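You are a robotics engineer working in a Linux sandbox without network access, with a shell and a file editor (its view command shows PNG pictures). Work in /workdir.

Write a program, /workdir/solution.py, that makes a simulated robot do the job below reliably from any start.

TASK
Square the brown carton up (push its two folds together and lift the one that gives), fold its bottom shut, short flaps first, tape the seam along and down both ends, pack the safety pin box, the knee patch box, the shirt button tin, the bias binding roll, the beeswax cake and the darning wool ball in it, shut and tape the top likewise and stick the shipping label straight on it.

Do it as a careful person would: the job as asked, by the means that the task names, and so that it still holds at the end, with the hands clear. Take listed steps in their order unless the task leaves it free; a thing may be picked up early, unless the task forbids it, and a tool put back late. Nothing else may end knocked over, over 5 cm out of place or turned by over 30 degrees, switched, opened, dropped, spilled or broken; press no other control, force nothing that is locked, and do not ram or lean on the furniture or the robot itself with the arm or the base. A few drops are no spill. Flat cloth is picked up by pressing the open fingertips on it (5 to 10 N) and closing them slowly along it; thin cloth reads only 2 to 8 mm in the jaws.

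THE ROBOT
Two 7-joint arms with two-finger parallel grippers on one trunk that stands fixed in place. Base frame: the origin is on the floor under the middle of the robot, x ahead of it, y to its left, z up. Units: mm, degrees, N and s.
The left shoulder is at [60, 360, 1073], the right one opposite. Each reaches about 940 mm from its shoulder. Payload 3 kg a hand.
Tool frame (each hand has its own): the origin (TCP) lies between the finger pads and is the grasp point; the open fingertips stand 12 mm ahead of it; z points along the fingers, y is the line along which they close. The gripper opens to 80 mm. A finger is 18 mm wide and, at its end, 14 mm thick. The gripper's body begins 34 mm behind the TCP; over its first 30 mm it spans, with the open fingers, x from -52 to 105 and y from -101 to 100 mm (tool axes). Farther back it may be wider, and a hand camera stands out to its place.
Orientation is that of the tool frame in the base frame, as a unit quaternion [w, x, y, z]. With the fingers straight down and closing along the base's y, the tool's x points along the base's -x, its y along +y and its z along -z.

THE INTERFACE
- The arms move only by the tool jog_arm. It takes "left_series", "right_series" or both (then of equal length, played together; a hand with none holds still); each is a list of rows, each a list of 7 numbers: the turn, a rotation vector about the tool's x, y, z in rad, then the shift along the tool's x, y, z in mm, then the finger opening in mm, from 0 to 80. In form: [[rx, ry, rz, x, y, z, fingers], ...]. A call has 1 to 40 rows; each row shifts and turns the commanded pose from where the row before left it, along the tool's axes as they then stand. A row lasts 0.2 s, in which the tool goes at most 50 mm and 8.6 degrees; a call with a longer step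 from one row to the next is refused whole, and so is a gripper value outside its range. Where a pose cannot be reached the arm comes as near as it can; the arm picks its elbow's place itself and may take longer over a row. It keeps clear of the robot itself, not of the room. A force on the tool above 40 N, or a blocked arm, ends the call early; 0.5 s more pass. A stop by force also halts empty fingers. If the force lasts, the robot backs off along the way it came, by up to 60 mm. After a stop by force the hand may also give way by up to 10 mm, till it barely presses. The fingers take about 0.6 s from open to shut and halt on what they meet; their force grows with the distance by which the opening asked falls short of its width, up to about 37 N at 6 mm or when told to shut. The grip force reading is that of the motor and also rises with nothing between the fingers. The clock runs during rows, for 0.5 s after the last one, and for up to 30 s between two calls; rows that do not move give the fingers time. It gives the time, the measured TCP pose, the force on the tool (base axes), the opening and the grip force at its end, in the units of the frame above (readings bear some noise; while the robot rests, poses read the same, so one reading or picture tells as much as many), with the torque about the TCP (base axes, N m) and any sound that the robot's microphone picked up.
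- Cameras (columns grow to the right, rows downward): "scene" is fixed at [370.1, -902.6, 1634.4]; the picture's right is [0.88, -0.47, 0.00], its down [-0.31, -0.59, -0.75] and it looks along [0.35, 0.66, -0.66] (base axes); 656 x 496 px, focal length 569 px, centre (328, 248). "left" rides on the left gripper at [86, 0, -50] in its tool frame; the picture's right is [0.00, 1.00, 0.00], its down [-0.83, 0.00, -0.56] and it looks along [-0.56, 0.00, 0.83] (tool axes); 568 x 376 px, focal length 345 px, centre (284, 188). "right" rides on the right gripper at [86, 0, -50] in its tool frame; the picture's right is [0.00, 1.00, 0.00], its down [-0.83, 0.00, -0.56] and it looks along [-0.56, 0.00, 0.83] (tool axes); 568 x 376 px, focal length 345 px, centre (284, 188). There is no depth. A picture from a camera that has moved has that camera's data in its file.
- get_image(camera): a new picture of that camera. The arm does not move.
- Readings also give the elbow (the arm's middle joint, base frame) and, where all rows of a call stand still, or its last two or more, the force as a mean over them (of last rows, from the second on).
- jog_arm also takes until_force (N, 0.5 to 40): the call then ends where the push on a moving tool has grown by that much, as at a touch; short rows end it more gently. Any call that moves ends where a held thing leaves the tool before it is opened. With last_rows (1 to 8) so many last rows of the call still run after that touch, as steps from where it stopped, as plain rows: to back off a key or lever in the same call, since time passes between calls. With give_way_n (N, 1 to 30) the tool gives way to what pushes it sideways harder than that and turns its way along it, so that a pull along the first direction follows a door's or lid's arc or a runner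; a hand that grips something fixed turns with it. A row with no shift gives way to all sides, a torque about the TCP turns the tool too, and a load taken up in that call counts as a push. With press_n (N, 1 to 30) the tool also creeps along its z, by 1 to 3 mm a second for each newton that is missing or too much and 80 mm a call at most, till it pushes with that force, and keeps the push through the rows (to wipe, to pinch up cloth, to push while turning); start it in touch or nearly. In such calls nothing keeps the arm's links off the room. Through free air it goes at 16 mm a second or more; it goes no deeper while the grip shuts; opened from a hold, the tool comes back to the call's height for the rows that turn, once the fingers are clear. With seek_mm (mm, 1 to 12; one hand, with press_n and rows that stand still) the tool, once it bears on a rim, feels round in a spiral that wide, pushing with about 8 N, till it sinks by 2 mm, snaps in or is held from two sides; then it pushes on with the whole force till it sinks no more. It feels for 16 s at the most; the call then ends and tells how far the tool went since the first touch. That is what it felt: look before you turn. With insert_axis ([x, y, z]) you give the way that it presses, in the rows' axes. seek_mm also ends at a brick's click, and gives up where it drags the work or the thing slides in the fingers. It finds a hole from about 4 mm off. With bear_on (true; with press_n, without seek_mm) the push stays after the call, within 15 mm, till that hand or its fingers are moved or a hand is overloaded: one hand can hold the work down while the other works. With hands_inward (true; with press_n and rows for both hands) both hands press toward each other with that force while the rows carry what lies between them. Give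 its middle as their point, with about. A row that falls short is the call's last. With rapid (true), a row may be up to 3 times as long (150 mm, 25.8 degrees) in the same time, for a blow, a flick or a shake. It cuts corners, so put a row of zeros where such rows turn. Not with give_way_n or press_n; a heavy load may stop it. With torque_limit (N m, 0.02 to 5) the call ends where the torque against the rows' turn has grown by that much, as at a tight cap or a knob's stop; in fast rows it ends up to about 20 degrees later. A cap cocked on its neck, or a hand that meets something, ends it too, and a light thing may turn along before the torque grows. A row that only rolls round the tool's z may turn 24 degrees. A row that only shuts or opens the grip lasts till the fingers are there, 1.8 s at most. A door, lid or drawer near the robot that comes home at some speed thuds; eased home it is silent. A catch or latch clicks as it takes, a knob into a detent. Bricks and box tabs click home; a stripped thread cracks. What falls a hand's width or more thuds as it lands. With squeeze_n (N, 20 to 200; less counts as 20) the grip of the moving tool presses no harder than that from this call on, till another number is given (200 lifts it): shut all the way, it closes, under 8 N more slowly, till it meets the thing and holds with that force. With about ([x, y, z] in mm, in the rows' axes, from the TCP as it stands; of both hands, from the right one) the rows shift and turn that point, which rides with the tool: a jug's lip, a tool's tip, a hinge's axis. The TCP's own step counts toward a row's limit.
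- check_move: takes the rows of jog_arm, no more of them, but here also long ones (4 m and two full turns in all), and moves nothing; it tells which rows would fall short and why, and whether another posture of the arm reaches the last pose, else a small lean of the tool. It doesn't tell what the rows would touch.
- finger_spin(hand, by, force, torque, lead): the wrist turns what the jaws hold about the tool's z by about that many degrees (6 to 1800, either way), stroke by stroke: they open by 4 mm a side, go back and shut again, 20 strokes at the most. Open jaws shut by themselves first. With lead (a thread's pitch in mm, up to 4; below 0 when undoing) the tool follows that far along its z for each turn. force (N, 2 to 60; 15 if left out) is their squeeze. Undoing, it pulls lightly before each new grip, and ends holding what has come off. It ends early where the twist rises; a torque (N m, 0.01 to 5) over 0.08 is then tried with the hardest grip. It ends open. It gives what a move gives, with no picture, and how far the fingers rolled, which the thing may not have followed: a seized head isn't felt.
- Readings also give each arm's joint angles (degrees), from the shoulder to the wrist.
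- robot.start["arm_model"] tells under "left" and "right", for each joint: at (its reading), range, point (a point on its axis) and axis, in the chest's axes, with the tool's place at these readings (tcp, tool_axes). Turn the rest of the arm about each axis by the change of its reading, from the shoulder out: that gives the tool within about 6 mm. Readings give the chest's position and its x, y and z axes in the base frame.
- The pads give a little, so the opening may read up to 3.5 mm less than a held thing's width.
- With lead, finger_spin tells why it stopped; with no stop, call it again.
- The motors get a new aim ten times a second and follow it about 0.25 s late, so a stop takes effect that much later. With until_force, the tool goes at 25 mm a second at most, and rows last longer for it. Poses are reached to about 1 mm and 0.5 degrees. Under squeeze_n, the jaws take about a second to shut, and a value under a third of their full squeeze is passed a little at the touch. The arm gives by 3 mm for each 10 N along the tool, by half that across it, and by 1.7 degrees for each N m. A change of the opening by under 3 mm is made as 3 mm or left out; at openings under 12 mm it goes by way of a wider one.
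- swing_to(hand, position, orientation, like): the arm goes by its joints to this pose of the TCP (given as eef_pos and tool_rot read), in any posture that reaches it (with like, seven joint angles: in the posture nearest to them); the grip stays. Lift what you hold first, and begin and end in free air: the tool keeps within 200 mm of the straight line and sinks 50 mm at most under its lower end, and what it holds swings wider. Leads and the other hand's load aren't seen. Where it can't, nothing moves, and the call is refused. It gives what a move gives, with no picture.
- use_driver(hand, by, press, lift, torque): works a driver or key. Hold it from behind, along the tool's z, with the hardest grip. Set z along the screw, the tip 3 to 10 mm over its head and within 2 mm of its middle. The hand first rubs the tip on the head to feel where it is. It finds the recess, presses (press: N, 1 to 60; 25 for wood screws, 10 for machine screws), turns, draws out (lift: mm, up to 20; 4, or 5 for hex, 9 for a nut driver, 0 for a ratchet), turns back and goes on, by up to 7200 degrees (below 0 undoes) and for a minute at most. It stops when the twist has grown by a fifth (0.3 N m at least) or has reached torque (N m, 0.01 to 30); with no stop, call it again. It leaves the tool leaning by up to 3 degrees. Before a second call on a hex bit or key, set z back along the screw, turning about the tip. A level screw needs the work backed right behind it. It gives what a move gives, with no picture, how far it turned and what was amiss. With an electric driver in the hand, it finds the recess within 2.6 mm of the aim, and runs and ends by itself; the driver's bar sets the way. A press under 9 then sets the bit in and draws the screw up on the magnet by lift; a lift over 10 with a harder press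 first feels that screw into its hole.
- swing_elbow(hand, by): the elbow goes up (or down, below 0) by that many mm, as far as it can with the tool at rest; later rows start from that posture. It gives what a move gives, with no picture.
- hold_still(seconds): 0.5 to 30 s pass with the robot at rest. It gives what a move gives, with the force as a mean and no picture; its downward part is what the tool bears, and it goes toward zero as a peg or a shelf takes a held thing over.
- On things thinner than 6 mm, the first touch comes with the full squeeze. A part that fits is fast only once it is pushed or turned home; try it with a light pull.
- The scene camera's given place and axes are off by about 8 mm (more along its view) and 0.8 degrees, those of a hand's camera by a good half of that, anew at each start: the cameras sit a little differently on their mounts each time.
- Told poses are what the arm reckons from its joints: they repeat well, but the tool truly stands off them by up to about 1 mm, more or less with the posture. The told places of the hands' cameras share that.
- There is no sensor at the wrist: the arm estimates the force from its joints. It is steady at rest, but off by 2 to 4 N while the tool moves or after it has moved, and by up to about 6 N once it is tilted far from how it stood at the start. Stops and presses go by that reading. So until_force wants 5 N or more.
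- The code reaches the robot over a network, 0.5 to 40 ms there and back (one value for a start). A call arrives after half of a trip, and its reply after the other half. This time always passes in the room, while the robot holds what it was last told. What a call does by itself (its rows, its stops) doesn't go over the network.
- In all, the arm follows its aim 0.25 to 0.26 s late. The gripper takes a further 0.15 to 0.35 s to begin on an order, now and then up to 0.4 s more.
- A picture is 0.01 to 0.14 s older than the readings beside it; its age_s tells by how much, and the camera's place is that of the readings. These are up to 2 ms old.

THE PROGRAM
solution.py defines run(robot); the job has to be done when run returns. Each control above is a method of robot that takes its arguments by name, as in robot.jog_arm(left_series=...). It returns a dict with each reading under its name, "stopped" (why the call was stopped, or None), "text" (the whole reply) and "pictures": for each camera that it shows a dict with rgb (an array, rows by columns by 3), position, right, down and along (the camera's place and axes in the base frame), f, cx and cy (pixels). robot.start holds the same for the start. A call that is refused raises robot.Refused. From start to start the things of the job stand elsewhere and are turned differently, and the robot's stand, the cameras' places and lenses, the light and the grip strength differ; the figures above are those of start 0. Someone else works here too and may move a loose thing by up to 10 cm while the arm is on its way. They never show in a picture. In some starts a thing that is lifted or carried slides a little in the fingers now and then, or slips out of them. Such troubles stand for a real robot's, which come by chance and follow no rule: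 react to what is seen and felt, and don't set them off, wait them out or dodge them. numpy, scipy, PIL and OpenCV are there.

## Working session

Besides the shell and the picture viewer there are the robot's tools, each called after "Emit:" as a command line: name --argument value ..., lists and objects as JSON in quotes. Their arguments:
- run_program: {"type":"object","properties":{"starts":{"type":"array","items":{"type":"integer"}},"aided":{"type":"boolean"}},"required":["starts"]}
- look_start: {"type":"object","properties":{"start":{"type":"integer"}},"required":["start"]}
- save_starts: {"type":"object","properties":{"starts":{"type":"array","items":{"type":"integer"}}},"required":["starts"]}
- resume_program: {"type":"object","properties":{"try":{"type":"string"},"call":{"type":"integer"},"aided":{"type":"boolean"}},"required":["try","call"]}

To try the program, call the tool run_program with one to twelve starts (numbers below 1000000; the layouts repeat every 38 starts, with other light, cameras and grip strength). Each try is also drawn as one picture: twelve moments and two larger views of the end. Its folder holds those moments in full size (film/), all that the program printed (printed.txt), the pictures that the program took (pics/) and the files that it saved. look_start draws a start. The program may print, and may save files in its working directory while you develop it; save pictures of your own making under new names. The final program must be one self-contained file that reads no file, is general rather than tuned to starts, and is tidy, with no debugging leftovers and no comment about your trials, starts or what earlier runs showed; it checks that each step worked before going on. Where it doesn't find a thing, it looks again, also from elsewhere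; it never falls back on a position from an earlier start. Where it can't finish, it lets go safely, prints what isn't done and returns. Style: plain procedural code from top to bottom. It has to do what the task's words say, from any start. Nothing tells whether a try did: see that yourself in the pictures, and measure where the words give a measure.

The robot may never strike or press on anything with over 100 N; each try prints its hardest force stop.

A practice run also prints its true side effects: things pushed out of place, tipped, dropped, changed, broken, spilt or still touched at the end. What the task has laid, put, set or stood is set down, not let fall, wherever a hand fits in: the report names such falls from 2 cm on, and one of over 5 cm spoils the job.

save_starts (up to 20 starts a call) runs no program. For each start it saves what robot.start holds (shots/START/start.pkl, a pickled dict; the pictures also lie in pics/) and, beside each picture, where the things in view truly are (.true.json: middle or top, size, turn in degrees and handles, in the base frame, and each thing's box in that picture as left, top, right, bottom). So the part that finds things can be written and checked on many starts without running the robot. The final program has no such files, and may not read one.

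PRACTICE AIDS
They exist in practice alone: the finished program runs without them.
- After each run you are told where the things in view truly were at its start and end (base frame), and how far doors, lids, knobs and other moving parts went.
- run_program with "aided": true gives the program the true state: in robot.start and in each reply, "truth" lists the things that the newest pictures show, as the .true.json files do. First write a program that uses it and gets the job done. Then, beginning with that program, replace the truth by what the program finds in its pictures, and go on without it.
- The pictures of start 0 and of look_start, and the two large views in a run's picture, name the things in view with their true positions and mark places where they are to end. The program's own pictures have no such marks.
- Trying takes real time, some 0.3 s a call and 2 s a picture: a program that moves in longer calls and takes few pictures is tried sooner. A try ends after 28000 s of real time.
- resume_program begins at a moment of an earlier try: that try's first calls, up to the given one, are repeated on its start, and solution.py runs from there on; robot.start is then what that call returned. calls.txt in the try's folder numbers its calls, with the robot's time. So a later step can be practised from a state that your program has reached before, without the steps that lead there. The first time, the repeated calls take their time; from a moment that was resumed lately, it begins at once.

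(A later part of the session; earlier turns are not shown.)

```bash
cd /workdir && sed -n 1,420p src/d_job.py
```

```text
# ---------------------------------------------------------------- squaring the carton up

def clearance(points, place, low, high):
    """How far the nearest of the points lies outside a rectangle given in a place's axes."""
    local = (points - place[:2]) @ np.array(sides(place))[:, :2].T
    return np.maximum(low - local, local - high).max(axis=1).min()


def outline(parts, place):
    """Points all round the footprints of a thing's parts."""
    hulls = [cv2.convexHull(part[:, :2].astype(np.float32))[:, 0] for part in placed(parts, place)]
    return np.vstack([np.linspace(hull, np.roll(hull, 1, axis=0), 120 // len(hull)).reshape(-1, 2) for hull in hulls])


def obstacles():
    """The outlines of the tape gun and of the tray."""
    return outline([GUN_ROLL, GUN_ROLLER, GUN_HANDLE], state["tape gun"]), outline(THINGS["tray"][1], state["tray"])


def working_place():
    """Where the carton stands between the tray and the tape gun while it is worked on."""
    gun, tray = obstacles()
    best_y = max(gun[:, 1].max() + 255, -10)
    places = [vec(x, y, np.interp(y, (-110, 50), (-4, 10))) for x in max(state["edge"] + 82, 600) + np.arange(0, 50, 10)
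              for y in best_y - np.arange(0, 200, 5)]
    return max((place for place in places if clearance(tray, place, vec(-80, -115), vec(80, 115)) > 16),
               key=lambda place: place[1] - place[0])


def flap_room(points, box):
    """How far the points stay from the upright carton's splayed flaps, seen from above."""
    return min(clearance(points, box, -half, half) for half in (vec(155, 112), vec(78, 172)))


def packing_place(work):
    """Where the carton stands, turned across the left arm and well away from the items, while it is packed."""
    gun, tray = obstacles()
    items = np.array([state[name][:2] for name in ITEMS])

    def merit(place):
        room = min(clearance(things, place, vec(-105, -115), vec(105, 115)) for things in (gun, tray))
        return 10 * min(room, 16) + min(flap_room(items, place), 115) + place[1] / 10 + 2 * min(place[1] + 110, 0)

    return max((vec(max(state["edge"] + 65, 600), y, 55) for y in work[1] - np.arange(0, 200, 5)), key=merit)


def roomy_way(flat):
    """The places through which to slide the flat carton so that a hand fits in beside each fold; none if it lies well."""
    gun, tray = obstacles()

    def free(place):
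        return clearance(np.vstack([gun, tray]), place, vec(-121, -185), vec(121, 185))

    def merit(place):
        room = min(free(place) - 4, clearance(gun, place, vec(-105, -223), vec(105, 0)),
                   clearance(tray, place, vec(-36, 0), vec(36, 218)))
        stretch = max(0, np.linalg.norm(spot(place, 0, 185, 1073) - SHOULDER["left"]) - 740) + max(0, 600 - place[0])
        return min(room, 14) + 2 * min(room, 4) - abs(place[0] - home) / 20 - abs(place[2]) / 6 - stretch

    home = max(state["edge"] + 125, 660)
    goal = max((vec(x, y, yaw) for x in np.arange(state["edge"] + 100, 760, 20) for y in range(-260, 120, 5)
                for yaw in range(-30, 31, 5)), key=merit)
    if merit(flat) > merit(goal) - 5:
        return []
    ways = [[flat, vec(*pivot, flat[2]), vec(*pivot, goal[2]), goal]
            for pivot in (goal[:2], flat[:2], *(goal[:2] + (dx, dy) for dx in (0, -40, 40) for dy in range(-80, 81, 20)))]
    return max(ways, key=lambda way: min(8, *(free(place) for leg in zip(way, way[1:]) for place in np.linspace(*leg, 10)[1:])))


def slide_flat(way):
    """Presses the open fingertips on the flat carton and moves it over the bench."""
    def on_card(place, height):
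        return put(TIP, spot(place, 0, 0, BENCH + 7 + height), lean(heading(place[2] - (way[0][2] + way[-1][2]) / 2), 0), 80)

    swing("right", on_card(way[0], 170), [on_card(place, 0) for place in way])
    move(right=[on_card(way[0], 30)])
    if not move(right=[on_card(way[0], 6)], mm=5, until_force=8):
        return move(right=[on_card(way[0], 170)])
    move(right=[on_card(way[0], -4)], mm=5)
    move(right=[on_card(place, -4) for place in way[1:]], mm=12, deg=5)
    move(right=[on_card(way[-1], 15), on_card(way[-1], 170)], mm=25)


def make_room(flat):
    for _ in range(3):
        way = roomy_way(flat)
        if way:
            slide_flat(way)
            flat = find_flat(way[-1])
        if not way or np.abs(flat - way[-1]).max() < 5:
            break
    return flat


def at_fixed_fold(flat, inward, height, degrees=8):
    return put(TIP_EDGE, spot(flat, 0, 185 - inward, BENCH + height), lean(-sides(flat)[1], degrees), 40)


def at_giving_fold(flat, inward, height):
    return put(TIP_EDGE, spot(flat, 0, inward - 185, BENCH + height), lean(sides(flat)[1], -6), 40)


def push_folds(flat):
    """Pushes the folds together, lifts the one that gives until the walls stand square, and eases off."""
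    def opened(angle, squeeze=0):
        slide = np.interp(angle, (30, 75), (0, 120))
        return (at_fixed_fold(flat, slide, np.interp(angle, (30, 45), (2.8, 9)), np.interp(angle, (45, 80), (8, 28))),
                at_giving_fold(flat, 148 - 150 * cos(angle) - slide + squeeze, 150 * sin(angle) - 7))

    move([at_fixed_fold(flat, -12, 40)], [at_giving_fold(flat, -12, 40)])
    move([at_fixed_fold(flat, -10, 2.8)], [at_giving_fold(flat, -10, 1)], mm=12)
    move([at_fixed_fold(flat, 2.5, 2.8)], [at_giving_fold(flat, 2.5, 1), at_giving_fold(flat, 2.5, 10.5)], mm=3)
    for inward in np.arange(11, 26, 1.5):
        move([at_fixed_fold(flat, inward, 2.8)], [at_giving_fold(flat, inward, 10.5)], mm=2)
        if (force("left") - force("right")) @ sides(flat)[1] / 2 > 27:
            break
    move(*zip(opened(10, 8), opened(15, 4), opened(20, 1)), mm=4)
    move(*zip(*[opened(angle) for angle in (*range(25, 90, 5), *range(90, 39, -5))]), mm=10)
    move([opened(40)[0]], [opened(40, -25)[1]], mm=4)
    move([at_fixed_fold(flat, -15, 50), at_fixed_fold(flat, -15, 200)], [at_giving_fold(flat, -30, 130), at_giving_fold(flat, -30, 220)])


def square_up():
    """Opens the flat carton into a lying sleeve."""
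    for _ in range(4):
        flat = make_room(state["box"])
        swing("right", at_giving_fold(flat, -15, 170))
        swing("left", at_fixed_fold(flat, -15, 170))
        state["box"], *_, share = fit_carton(flat, "flat", [photo(hand) for hand in HANDS])
        if share > 0.7 and np.abs(state["box"] - flat).max() < 8:
            push_folds(state["box"])
            if find_carton("lying", [photo(hand) for hand in HANDS]) and state["shear"] > 24:
                return
        park("left")
        state["box"] = find_flat(flat)
    raise Trouble("the carton did not open")


def flap_grip(place, tilt):
    """The right hand's orientation for a long flap that points at the robot, dipped by tilt."""
    across, along = sides(place)
    return axes(across * cos(tilt) - Z * sin(tilt), -along)


def pinch(hand, what):
    fingers(hand, 0, squeeze_n=200)
    need(1.5 < gap(hand) < 7, f"the fingers did not get {what}", Miss)


def stand_on_end(again):
    """Takes the lying sleeve by its upper bottom flap and stands it at the working place, bottom up."""
    if again:
        look_at_carton("lying")
    flat, shear, box = state["box"], state["shear"], state["work"]
    across = sides(flat)[0]
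    flap = spot(flat, -109, 75 - 75 * cos(shear), BENCH + 5 + 150 * sin(shear))
    end = spot(box, 154 * sin(shear) - 66, -75 * cos(shear), BENCH + 231)
    park("left")
    way = [(flap - across * 45 + Z * 20, flap_grip(flat, 32), 60), (flap + Z * 3, flap_grip(flat, 32)),
           (flap + Z * 60 + across * 10, flap_grip(flat, 45)), (flap + Z * 150 + across * 50, flap_grip(flat, 70)),
           (end + Z * 70, flap_grip(box, 95)), (end + Z * 20, flap_grip(box, 95))]
    swing("right", (flap - across * 50 + Z * 150, flap_grip(flat, 50)), way)
    move(right=way[:1])
    move(right=way[1:2], mm=10)
    pinch("right", "the bottom flap")
    move(right=way[2:], mm=15, deg=4)
    move(right=[(end, flap_grip(box, 95))], mm=5)
    fingers("right", 30)
    move(right=[(end + Z * 100, flap_grip(box, 90))])
    state["box"] = box


def on_near_flap(box, z, height=0.0):
    """The left hand's pose for pinching the long flap on the robot's side."""
    return spot(box, -77, 15, z + 64 + height), lean(-sides(box)[1], 0)


def take_near_flap(box, hinge):
    swing("left", on_near_flap(box, hinge, 100))
    move(left=[(*on_near_flap(box, hinge, 40), 44 if hinge == BOTTOM_HINGE else 64)])
    move(left=[on_near_flap(box, hinge)], mm=12)
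    pinch("left", "the long flap")


def push_square(box, shear):
    """Swings the standing sleeve's right wall round to a right angle while the left hand holds the near wall."""
    across, along = sides(box)

    def at_wall(angle, off, height=55, degrees=0):
        wall = across * sin(angle) - along * cos(angle)
        outside = np.cross(wall, Z)
        return put(TIP, spot(box, -75, -110, BOTTOM_HINGE + height) + wall * 75 + outside * off, lean(-outside, degrees), 60)

    swing("right", at_wall(shear, 45, 150))
    move(right=[at_wall(shear, 45), at_wall(shear, 25)])
    move(right=[at_wall(angle, 12) for angle in np.linspace(shear + 4, 90, 10)] + [at_wall(90, 10, 52, 30)], mm=8)


# ---------------------------------------------------------------- folding flaps

def on_flap(hinge, inward, angle, radius, R, opening, finger=TIP, card=3.5):
    """Fingertips against the outside of a flap that leans inward by an angle."""
    outside = Z * sin(angle) - inward * cos(angle)
    touch = hinge + (inward * sin(angle) + Z * cos(angle)) * radius + outside * (card + 9 * abs(R[:, 0] @ outside))
    return put(finger, touch, R, opening)


def behind_flap(hinge, inward, angle, radius, opening):
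    """Leaning fingers outside a flap; one that is bent far out rests its edge on them."""
    if angle >= -35:
        return on_flap(hinge, inward, angle, radius, lean(inward, 35), opening)
    edge = hinge + (inward * sin(angle) + Z * cos(angle)) * 75 + (Z * sin(angle) - inward * cos(angle)) * 3.5
    return put((-9, 0, radius - 63), edge, lean(inward, 35), opening)


def astride_flap(hinge, inward, angle, radius, R):
    """Open fingers on both sides of a flap, the outer one pushing it inward with its pad."""
    finger = TIP - R.T @ inward * 40
    if angle >= 0:
        return on_flap(hinge, inward, angle, radius, R, 80, finger)
    return put(finger - vec(0, 0, 15), hinge + inward * (75 * sin(angle) - 3.5) + Z * 75 * cos(angle), R, 80)


def bear_down(hand, newtons):
    """Lowers a hand until it presses with that force."""
    for _ in range(14):
        missing = newtons - force(hand)[2]
        if missing < 1.5:
            return
        move(**{hand: [shifted(aim(hand), -Z * min(missing / 3.5, 4))]})
    raise Trouble("the hand found nothing to hold down")


def pressing_seam(box, z, opening):
    """The left hand with a fingertip on each long flap."""
    return put(TIP, spot(box, 0, 70, z), lean(-sides(box)[1], 20), opening)


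def hold_seam(box, top):
    """Presses the long flaps down with the left hand until they lie flat."""
    def bulge():
        return pose("left")[0][2] - pressing_seam(box, top + 4, 36)[0][2]

    move(left=[pressing_seam(box, top + 14, 40), pressing_seam(box, top, 36)], mm=4)
    for newtons in (14, 18, 22):
        bear_down("left", newtons)
        if bulge() < 3:
            break
    need(bulge() < 8, "the long flaps do not lie flat")


def fold_shut(box, hinge, splay):
    """Folds the short flaps and then the long ones. The left hand begins on the near flap and ends holding the seam down."""
    across, along = sides(box)
    pushed = box - across * (12 if hinge == BOTTOM_HINGE else 7)        # folding the far flap draws the carton nearer

    def at(a, b, h):
        return spot(box, b, a, hinge + h)

    def on_right_flap(a, h):
        return put(TIP, at(a, 0, h), lean(along, 47), 60)

    def on_near_end(angle, back=0):
        fold = turn(along, angle)
        return at(0, -75.25, 4) + fold @ (Z * 56 - along * (97 + back) - across * 1.75), fold @ lean(along, 70)

    def on_far_flap(angle, a=0):
        return astride_flap(at(a, 75.25, 4), -across, angle, 60, lean(-along, 24))

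    move(right=[behind_flap(at(-110, 0, 0), along, angle, 55, 60) for angle in range(-splay, 6, 5)]
         + [on_right_flap(-95, 48), on_right_flap(-91, 30), on_right_flap(-88, 9)], mm=6)
    fingers("left", 30)
    way = [astride_flap(at(110, 42, 0), -along, angle, 60 + max(0, angle) / 10, lean(-across, 5))
           for angle in (-splay - 10, *range(-splay, 91, 5))]
    move(left=[at_height(aim("left"), hinge + 115), at_height(way[0], hinge + 115), way[0]])
    move(left=way[1:], mm=6)

    move(right=[on_right_flap(-100, 20), on_right_flap(-150, 40)], mm=10)
    move(right=[(*on_near_end(-8, 45), 50), on_near_end(-8)], mm=15)
    pinch("right", "the near long flap")
    move(right=[on_near_end(angle) for angle in range(-5, 61, 5)], mm=8, deg=5)
    move(left=[(at(50, 30, 105), turn(across, -15) @ aim("left")[1])], mm=15)
    move(left=[at_height(on_far_flap(-20), hinge + 108), on_far_flap(-20)])
    move(left=[on_far_flap(angle) for angle in (*range(-10, 51, 10), 60)] + [on_far_flap(60, 70), pressing_seam(pushed, hinge + 41, 52)], mm=7)
    fingers("right", 14)
    move(right=[on_near_end(60, 50), (at(-300, -50, 170), lean(along, 20), 80)], mm=20)
    hold_seam(pushed, hinge + 4)


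def splay_flaps(box, outward, reach, hinge, degrees):
    """Bends a pair of opposite flaps far outward, so that they stay out of the way."""
    def inside(hand, angle):
        out = outward * SIDE[hand]
        R = lean(-out, np.interp(angle, (60, 120), (20, 0)))
        return on_flap(spot(box, 0, 0, hinge) + out * reach, out, angle, 58, R, 40, card=0)

    for hand in ("right", "left"):
        swing(hand, at_height(inside(hand, -10), 1130), [inside(hand, -10), inside(hand, degrees)], -15)
    move(*[[at_height(inside(hand, -10), 1075), inside(hand, -10)] for hand in HANDS], mm=18)
    angles = [*range(0, degrees, 10), *range(degrees, degrees // 2 - 11, -10)]
    move(*[[inside(hand, angle) for angle in angles] for hand in HANDS], mm=8, deg=4)
    move(*[[at_height(aim(hand), 1130)] for hand in HANDS])


def raise_long_flaps(box):
    """Bends the splayed long flaps back until they stand nearly upright."""
    def outside(hand, angle, off=0):
        out = sides(box)[0] * SIDE[hand]
        return shifted(behind_flap(spot(box, 0, 0, TOP_HINGE + 4) + out * 75.25, -out, angle, 60, 40), out * off)

    for hand in ("right", "left"):
        swing(hand, at_height(outside(hand, -80, 25), 1100))
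    move(*[[outside(hand, -80, 25)] for hand in HANDS], mm=20)
    move(*[[outside(hand, angle) for angle in (*range(-80, 20, 10), *range(20, -31, -10))] for hand in HANDS], mm=9)
    move(*[[at_height(aim(hand), 1130)] for hand in HANDS])


# ---------------------------------------------------------------- turning the carton

def drag_round(box, goal, lift):
    """Turns the upright carton on the bench by its near long flap, which the left hand then still holds."""
    park("right")
    take_near_flap(box, TOP_HINGE)
    try:
        move(left=[on_near_flap(place, TOP_HINGE, lift) for place in np.linspace(box, goal, 9)] + [on_near_flap(goal, TOP_HINGE)],
             mm=10, deg=4)
    finally:
        p, R = aim("left")
        yaw = yaw_of(R[:, 0]) - 90
        state["box"] = vec(*spot((*p[:2], yaw), 77, -15, 0)[:2], wrap(yaw))


def tip_over(box, goal):
    """Clamps the taped carton between both hands and lays it on its side, the open end toward the robot."""
    def on_end(hand, place, roll, off, b, z):
        out = sides(place)[1] * SIDE[hand]
        return put(TIP, spot(place, b, 0, z) + out * (113.5 + off), turn(sides(place)[1], roll) @ axes(-out, -Z), 30)

    def both(*stages, **options):
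        move(*[[on_end(hand, *stage) for stage in stages] for hand in HANDS], **options)

    for hand in ("right", "left"):
        swing(hand, on_end(hand, box, 125, 40, -48, 1150), [on_end(hand, box, 125, 0, -48, 1016), on_end(hand, goal, 215, 0, 69, 1007)], -10)
    both((box, 125, 40, -48, 1100), (box, 125, 20, -48, 1016))
    both((box, 125, -7, -48, 1016), mm=3)
    both((box, 125, -7, -48, 1066), mm=10)
    both(*[(box + (goal - box) * k, 125 + 90 * k, -7, 117 * k - 48, 1066) for k in np.linspace(0, 1, 10)[1:]], deg=5)
    both((goal, 215, -7, 69, 1007), mm=8)
    both((goal, 215, 20, 69, 1007), mm=5)
    both((goal, 215, 40, 69, 1150))
    state["box"] = vec(*spot(goal, 54, 0, 0)[:2], goal[2])


def set_upright(side, box):
    """Takes the carton that lies on its side by the upper long flap and stands it at the working place."""
    across = sides(side)[0]
    flap, end = spot(side, -100, 0, BENCH + 155.5), spot(box, 77, 0, BENCH + 149)
    park("left")
    way = [(flap - across * 60, flap_grip(side, 0), 50), (flap, flap_grip(side, 0)),
           (flap + Z * 40 + across * 20, flap_grip(side, 10)), (flap + Z * 70 + across * 70, flap_grip(side, 45)),
           (end + Z * 32, flap_grip(box, 93))]
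    swing("right", (flap - across * 70 + Z * 110, flap_grip(side, 35)), way)
    move(right=way[:1])
    move(right=way[1:2], mm=12)
    pinch("right", "the top flap")
    move(right=way[2:], mm=15, deg=4)
    move(right=[(end, flap_grip(box, 90))], mm=5)
    fingers("right", 30)
    move(right=[(end + Z * 45, flap_grip(box, 90)), (end + Z * 100 - across * 60, flap_grip(box, 90))])
    state["box"] = box


# ---------------------------------------------------------------- taping

GUN_UPRIGHT = (vec(680, -420, 1180), axes(heading(-45), Z))       # the gun is turned through this pose, well over the bench


def on_handle(gun, height=0.0):
    return spot(gun, -45, -18, BENCH + 43.5 + height), lean(heading(gun[2]), 0)


def take_gun():
    for _ in range(6):
        swing("right", on_handle(state["tape gun"], 190), [on_handle(state["tape gun"])])
        if has_moved("tape gun", "right"):
            continue
        gun = state["tape gun"]
        move(right=[(*on_handle(gun, 70), 40), on_handle(gun, 35)])
        if move(right=[on_handle(gun)], mm=5, until_force=8):
            fingers("right", 0, squeeze_n=200)
            if 18 < gap("right") < 26:
                home = state.setdefault("gun's home", gun)
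                return move(right=[on_handle(gun, 30), on_handle(gun, 130), on_handle((gun + home) / 2, 130), on_handle(home, 130)])
            fingers("right", 50)
        move(right=[on_handle(gun, 190)])
    raise Trouble("the fingers did not get the tape gun")


def put_gun_back():
    home, lying = state["gun's home"], aim("right")[1][2, 2] < -0.9
    move(right=([] if lying else [GUN_UPRIGHT]) + [on_handle(home, 130), on_handle(home, 40)], mm=48, deg=8)
    move(right=[on_handle(home, 12), on_handle(home, 5), on_handle(home)], mm=20)
    fingers("right", 50)
    state["tape gun"] = state.pop("gun's home")
    move(right=[on_handle(home, 250)])


def crossing(box, top):
    """The left hand's way over the right arm, down to where it holds the carton against the roller's push."""
    return [(vec(705, 450, top + 205), lean(X, 21)), (spot(box, 10, 250, top + 222), lean(X, 3)),
            (spot(box, 10, 50, top + 170), lean(X, 8)),
            *[put(TIP_EDGE, spot(box, 0, 15, top + h), lean(sides(box)[0], 0), 20) for h in (70, 20, 1)]]


def run_tape(box, top):
    """Runs the tape up the right wall, along the seam and down the left wall. The left hand begins on the seam."""
    across, along = sides(box)
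    offset = -10 * along
```

```bash
cd /workdir && sed -n 417,805p src/d_job.py
```

```text
def run_tape(box, top):
    """Runs the tape up the right wall, along the seam and down the left wall. The left hand begins on the seam."""
    across, along = sides(box)
    offset = -10 * along

    def roller(a, h, pitch):
        return put(ROLLER, spot(box, 0, a, top + h) + offset, axes(across, along * cos(pitch) + Z * sin(pitch)))

    def press(stage, inward, newtons, stiffness):
        """Shifts the rest of the way until the roller presses that hard at this stage."""
        for _ in range(14):
            move(right=[roller(*stage)], mm=4)
            missing = newtons + (force("right") - unloaded) @ inward
            if abs(missing) < 1 + stiffness / 4:
                return
            offset[:] += inward * np.clip(missing / stiffness, -4, 4)
        raise Trouble("the tape gun's roller did not find the carton")

    move(right=[GUN_UPRIGHT, *[roller(a, -41, 81) for a in (-165, -145, -132)]], mm=48, deg=8)
    unloaded = force("right")
    press((-121, -41, 81), along, 5, 1.3)
    move(right=[roller(a, h, 81) for a, h in ((-119, -41), (-119, -4), (-124, 6), (-121, 20), (-100, 20))], mm=5)
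    need(heard("rip"), "the tape did not take on the right wall")
    press((-100, 11.5, 81), -Z, 9, 4)
    move(right=[roller(-80, 11.5, 80)], mm=5)

    over = crossing(box, top)
    move(left=[shifted(aim("left"), Z * 20), shifted(aim("left"), Z * 50), (over[0][0], aim("left")[1])], mm=48)
    swing("left", over[0], over[1:], -45, lambda angles: angles[1] > 0)
    move(right=[roller(-60, 11, 70), roller(0, 9.5, 55), roller(100, 8, 35)], mm=10)
    need(heard("rip"), "the tape did not run along the seam")
    move(right=[roller(106, 7, 0)], deg=5)

    move(left=over[1:-1], mm=45)
    move(left=over[-1:], mm=5)
    bear_down("left", 15)
    offset += along * offset[2]
    move(right=[roller(120, 7, 0), roller(133, 3, 0), roller(133, -9, 1)], mm=4)
    heard("rip")
    for stage in ((124, -9, 2), (123, -25, 11), (122, -41, 20)):
        press(stage, -along, 7, 2.2)
    move(right=[roller(134, -41, 20)], mm=4)
    need(heard("rip"), "the tape did not take on the left wall")
    state["taped"] = top
    move(left=over[-2::-1], mm=45)
    move(right=[roller(134, -41, 47), roller(164, -19, 47), roller(166, 45, 47)], mm=15, deg=5)
    need(heard("snap"), "the tape was not cut")
    move(right=[roller(0, 45, 55), roller(-170, 45, 70)], mm=48)


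def tip_gun_over(standing):
    """Pushes a gun that stands on its edge over, so that it lies with its hub up."""
    def beside(y, height):
        return put(TIP, spot(standing, -10, y, BENCH + height), lean(heading(standing[2]), 0), 0)

    swing("right", beside(65, 230))
    move(right=[beside(65, 85)], mm=25)
    move(right=[beside(-35, 90)], mm=8)
    move(right=[(*beside(-20, 230)[:2], 50)])


def find_dropped_gun(near):
    """Looks for the gun round the place where it fell, and leaves it lying ready to be taken."""
    for y in np.minimum(near[1] - vec(80, 80, 230, -70), -280):
        views = [look_down("right", x, y) for x in (760, 560)]
        gun = find_in("tape gun", views, near, 450)
        if gun is not None:
            return vec(*gun[:2], wrap(gun[2] - 55) + 55)
        standing = find_in("standing tape gun", views, near, 450)
        if standing is not None:
            tip_gun_over(standing)
    raise Trouble("the tape gun was not found where it fell")


def after_dropping_gun(box, top):
    """Takes the right hand away, keeps the seam shut while it is not yet taped, and finds the gun."""
    near, left = aim("right")[0], aim("left")[0]
    on_seam = left[2] < top + 25 and left[1] > near[1]
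    if left[1] < 300 and not on_seam:
        move(left=crossing(box, top)[-2::-1], mm=45)
    move(right=[(*at_height(aim("right"), max(near[2], top + 150)), 50)])
    park("right")
    if state["taped"] != top:
        if not on_seam:
            swing("left", pressing_seam(box, top + 150, 36))
            move(left=[pressing_seam(box, top + 30, 40)], mm=20)
        hold_seam(box, top)
    state["tape gun"] = find_dropped_gun(near)


def tape_seam(form, top):
    for _ in range(5):
        box = look_at_carton(form, ["right"])
        try:
            take_gun()
            if state["taped"] != top:
                run_tape(box, top)
            return put_gun_back()
        except Slip:
            print("The tape gun slipped out of the fingers.")
            after_dropping_gun(box, top)
        except Miss as miss:
            raise Trouble(f"{miss} with the tape gun") from None
    raise Trouble("the tape gun keeps slipping out")


# ---------------------------------------------------------------- packing

def item_grip(name):
    """The direction, in the item's axes, and the lean with which the left hand takes an item, and its width that way."""
    place, grips = state[name], []
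    others = np.vstack([outline(THINGS[other][1], state[other]) for other in state["unpacked"] if other != name] + [[0, 0]])
    for offset, width in ITEMS[name]["grips"]:
        span = vec(14, width / 2 + 26)
        crowding = max(0, 3 - clearance(others, place + (0, 0, offset), -span, span))
        for degrees in (23, 26, 29, 32, 35):
            wrist = spot(place, 0, 0, TRAY_FLOOR + 20) - lean(heading(place[2] + offset), degrees)[:, 2] * 207
            excess = max(0, np.linalg.norm(wrist - SHOULDER["left"]) - 780)
            twist = wrap(place[2] + offset - yaw_of(wrist - SHOULDER["left"]))
            awkward = abs(twist) / 9 + 2 * max(0, 30 - abs(twist + 32))
            tcp, R, _ = on_item(name, (offset, degrees, width), 0)
            hitting = max(0, 12 - flap_room((tcp + HAND_BODY @ R.T)[:, :2], state["box"]))
            grips.append((excess + degrees + width / 2 + awkward + 6 * (crowding + hitting), offset, degrees, width))
    for _, *grip in sorted(grips):
        if all(postures("left", on_item(name, grip, height), 0) for height in (0, 190)):
            return grip
    raise Trouble(f"the {name} is out of reach")


def held_at(name):
    return min(ITEMS[name]["height"] - 1, 23)


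def on_item(name, grip, height):
    offset, degrees, width = grip
    toward = heading(state[name][2] + offset)
    point = spot(state[name], 0, 0, TRAY_FLOOR + held_at(name) + height) - toward * max(0, height - 50) * 0.5
    return point, lean(toward, degrees, 1), min(width + 20, 80)


def take_item(name):
    """Goes down over an item, looks whether it is still there, and grips it. Returns the grip."""
    for _ in range(6):
        grip = item_grip(name)
        swing("left", on_item(name, grip, 190), [on_item(name, grip, 0)])
        if has_moved(name, "left"):
            continue
        move(left=[on_item(name, grip, 50), on_item(name, grip, 30)])
        move(left=[on_item(name, grip, 0)], mm=5, until_force=8)
        if aim("left")[0][2] < on_item(name, grip, 6)[0][2] and still_there(name, "left"):
            fingers("left", 0, squeeze_n=20)
            if 0.55 < gap("left") / grip[2] < 1.2:
                return grip
            fingers("left", on_item(name, grip, 0)[2])
        move(left=[shifted(aim("left"), Z * 50), at_height(shifted(aim("left"), -X * 60), 1090)])
    raise Trouble(f"the fingers did not get the {name}")


def set_in_carton(name, grip):
    """Carries an item over and sets it down on one of two stacks, one on each side of the carton's middle line."""
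    box, side = state["box"], ITEMS[name]["stack"]
    across, along = sides(box)
    rest = state["level"][side] + held_at(name)

    def in_carton(z):
        return spot(box, 35 * side, 0, z) + along * max(0, z - 1065), lean(across * side, grip[1], 1)

    move(left=[on_item(name, grip, 50)[:2], on_item(name, grip, 200)[:2]], mm=35)
    swing("left", in_carton(1120), [in_carton(1065), in_carton(900)])
    move(left=[in_carton(1065), in_carton(rest + 16)], mm=30)
    move(left=[in_carton(rest - 1)], mm=5, until_force=6)
    need(gap("left") > grip[2] / 2, f"the {name} was lost on the way", Miss)
    fingers("left", min(grip[2] + 10, 80))
    move(left=[in_carton(1065), in_carton(1120)], mm=25)


def fell_in(name):
    """Looks for an item that slipped out. Returns whether it lies in the carton."""
    near = aim("left")[0]
    back_off("left")
    state[name] = search(name, "left", near, 300)
    return clearance(state[name][None, :2], state["box"], vec(-70, -105), vec(70, 105)) < 0


def pack_items(again):
    if again:
        look_at_carton("open")
    park("right")
    while state["unpacked"]:
        name = state["unpacked"][0]
        try:
            set_in_carton(name, take_item(name))
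        except Miss:
            if not fell_in(name):
                raise
        state["level"][ITEMS[name]["stack"]] += ITEMS[name]["height"]
        state["unpacked"].remove(name)


# ---------------------------------------------------------------- labelling

def label_grip(toward, tilt):
    """The pads dip by tilt along the label, and the fingers come in at a slant from its right."""
    return axes(toward * cos(tilt) - Z * sin(tilt), np.cross(Z, toward)) @ turn(Y, 35)


def take_label():
    """Pinches the label's overhanging end and peels it off the feeder."""
    swing("right", viewpoint(spot(state["label"], 0, 0, LABEL_LEVEL), 260, lean(heading(state["label"][2]), 20, 1)))
    has_moved("label", "right")
    label = state["label"]

    def at_end(inward, height, tilt=38):
        return spot(label, inward - 57, 0, LABEL_LEVEL + height), label_grip(heading(label[2]), tilt)

    swing("right", at_end(-30, 130, 50), [at_end(-25, 10), at_end(-4, 52, 30)])
    move(right=[(*at_end(-25, 10), 28)], mm=20)
    move(right=[at_end(-5, 5), at_end(11, 5), at_end(12, 20.5)], mm=6)
    fingers("right", 0, squeeze_n=200)
    move(right=[at_end(12, 26), at_end(-4, 52, 30)], mm=6)
    need(0.2 < gap("right") < 3, "the fingers did not get the label", Miss)
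    move(right=[at_end(0, 200, 45)], mm=30)


def holding_label(place, x, height, tilt):
    return spot(place, x, 0, TOP + height), label_grip(heading(place[2]), tilt)


def lay_label(goal):
    """Lays the held label on the top, and lays it anew until the left hand's camera sees it straight. Returns where the hand aimed."""
    aimed, laying = goal.copy(), ((-12, 85, 35), (-25, 58, 45), (-37, 33, 58))
    swing("right", holding_label(goal, -60, 160, 35), [holding_label(goal, *stage) for stage in laying])
    move(right=[holding_label(goal, -20, 120, 35)], mm=20)
    swing("left", on_label(goal, 125, 160))
    for _ in range(4):
        move(right=[holding_label(aimed, *stage) for stage in laying], mm=6)
        seen, share = fit_shape(lambda x: placed(HELD_LABEL, x), "pale", goal, (10, 10, 8), [photo("left")])
        need(share > 0.4, "the label does not lie on the carton")
        if np.all(np.abs(seen - goal) < (8, 8, 2.5)):
            return aimed
        move(right=[holding_label(aimed, *stage) for stage in laying[::-1]], mm=6)
        aimed += goal - seen
    raise Trouble("the label does not lie straight")


def on_label(place, x, height, degrees=32):
    """The left hand with the lower edge of its fingertips over a point of the label."""
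    return put(TIP + X * 9, spot(place, x, 0, TOP + height), lean(-heading(place[2]), degrees), 30)


def stick_label(box):
    """Lays the label along the top, holds its far end with the left hand, lets go and presses it on."""
    goal = box + (0, 0, 90)
    aimed = lay_label(goal)
    move(left=[on_label(goal, 70, 55), on_label(goal, 45, 8)])
    move(left=[on_label(goal, 45, -8)], mm=3)
    fingers("right", 16)
    move(right=[holding_label(aimed, -72, 33, 58)], mm=4)
    move(right=[holding_label(goal, -130, 60, 58), shifted(holding_label(goal, -250, 170, 58), -sides(box)[0] * 80)], mm=20)
    move(left=[on_label(goal, 45, 8)] + [on_label(goal, x, height, 12) for x in (45, 22, 0, -22, -45) for height in (8, -8, 8)], mm=5)
    move(left=[on_label(goal, 0, 60, 12), on_label(goal, 100, 200, 12)])


# ---------------------------------------------------------------- the job

def find_things(again):
    state["box"] = survey()
    state["work"] = working_place()


def open_sleeve(again):
    square_up()


def fold_bottom(again):
    box = look_at_carton("sleeve")
    park("right")
    take_near_flap(box, BOTTOM_HINGE)
    push_square(box, state["shear"])
    fold_shut(box, BOTTOM_HINGE, 5)
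    state["shear"] = 90


def tape_bottom(again):
    tape_seam("bottom up", BOTTOM)


def lay_on_side(again):
    tip_over(look_at_carton("bottom up"), state["work"])


def stand_upright(again):
    set_upright(look_at_carton("on its side"), vec(max(state["edge"] + 55, 600), *state["work"][1:]))


def splay_short_flaps(again):
    box = look_at_carton("open")
    splay_flaps(box, sides(box)[1], 110, TOP_HINGE, 100)
    state["flaps"][1::2] = -45


def turn_for_packing(again):
    drag_round(look_at_carton("open"), packing_place(state["work"]), 8)
    fingers("left", 30)
    move(left=[at_height(aim("left"), 1130)])


def splay_long_flaps(again):
    box = look_at_carton("open")
    splay_flaps(box, sides(box)[0], 75.25, TOP_HINGE + 4, 150)
    state["flaps"][::2] = -70
    look_at_carton("open")
    need(state["flaps"][::2].max() < -55, "the long flaps did not stay open", Miss)


def raise_flaps(again):
    raise_long_flaps(look_at_carton("open"))
    state["flaps"][::2] = -10


def fold_top(again):
    drag_round(look_at_carton("open"), state["work"], 1)
    box = look_at_carton("open", ["right"])
    start = shifted(behind_flap(spot(box, 0, -110, TOP_HINGE), sides(box)[1], -60, 55, 60), -sides(box)[1] * 20)
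    swing("right", at_height(start, 1130))
    move(right=[start])
    fold_shut(box, TOP_HINGE, 55)


def tape_top(again):
    tape_seam("shut", TOP)


def label_top(again):
    box = look_at_carton("shut")
    park("left")
    fingers("right", 0, squeeze_n=200)
    if not (again and 0.2 < gap("right") < 3):          # a label that was not stuck on may still cling to the finger
        take_label()
    stick_label(box)
    face = block(range(-30, 31, 5), range(-48, 49, 6), [TOP - BENCH])
    need(shows(views_of_carton(HANDS, 50), "pale", *placed([face], box)) > 0.6, "the label is not on the carton", Miss)
    for hand in HANDS:
        park(hand)


STEPS = [("finding the things", find_things), ("squaring the carton up", open_sleeve), ("standing it on end", stand_on_end),
         ("folding the bottom", fold_bottom), ("taping the bottom", tape_bottom), ("laying it on its side", lay_on_side),
         ("standing it upright", stand_upright), ("opening the short flaps", splay_short_flaps),
         ("turning it for packing", turn_for_packing), ("opening the long flaps", splay_long_flaps), ("packing", pack_items),
         ("raising the long flaps", raise_flaps), ("folding the top", fold_top), ("taping the top", tape_top),
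         ("labelling", label_top)]


def do(step):
    """Does a step, and begins it again where the fingers missed or lost their thing."""
    for tries in range(5):
        try:
            return step(again=tries > 0)
        except Miss as miss:
            print(f"Once more: {miss}.")
            for hand in HANDS:
                back_off(hand)
    raise Trouble("the fingers keep missing")


def let_go():
    """Sets down what the hands hold and takes them away."""
    for hand in HANDS:
        with contextlib.suppress(Trouble, state["robot"].Refused):
            if hand == "right" and "gun's home" in state and 18 < gap(hand) < 26:
                move(right=[shifted(aim(hand), Z * 30), at_height(aim(hand), 1250)], mm=20)
                put_gun_back()
            elif state["opening"][hand] == 0 and gap(hand) > 0.2:
                move(**{hand: [at_height(aim(hand), BENCH + 15)]}, mm=5, until_force=6)
        with contextlib.suppress(Trouble, state["robot"].Refused):
            back_off(hand)
            park(hand)


def run(robot):
    begin(robot)
    for done, (_, step) in enumerate(STEPS):
        try:
            do(step)
        except (Trouble, robot.Refused) as trouble:
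            print(f"Stopped: {trouble}. Not done: " + ", ".join(what for what, _ in STEPS[done:]) + ".")
            return let_go()
    print("The carton is packed, taped and labelled.")
```

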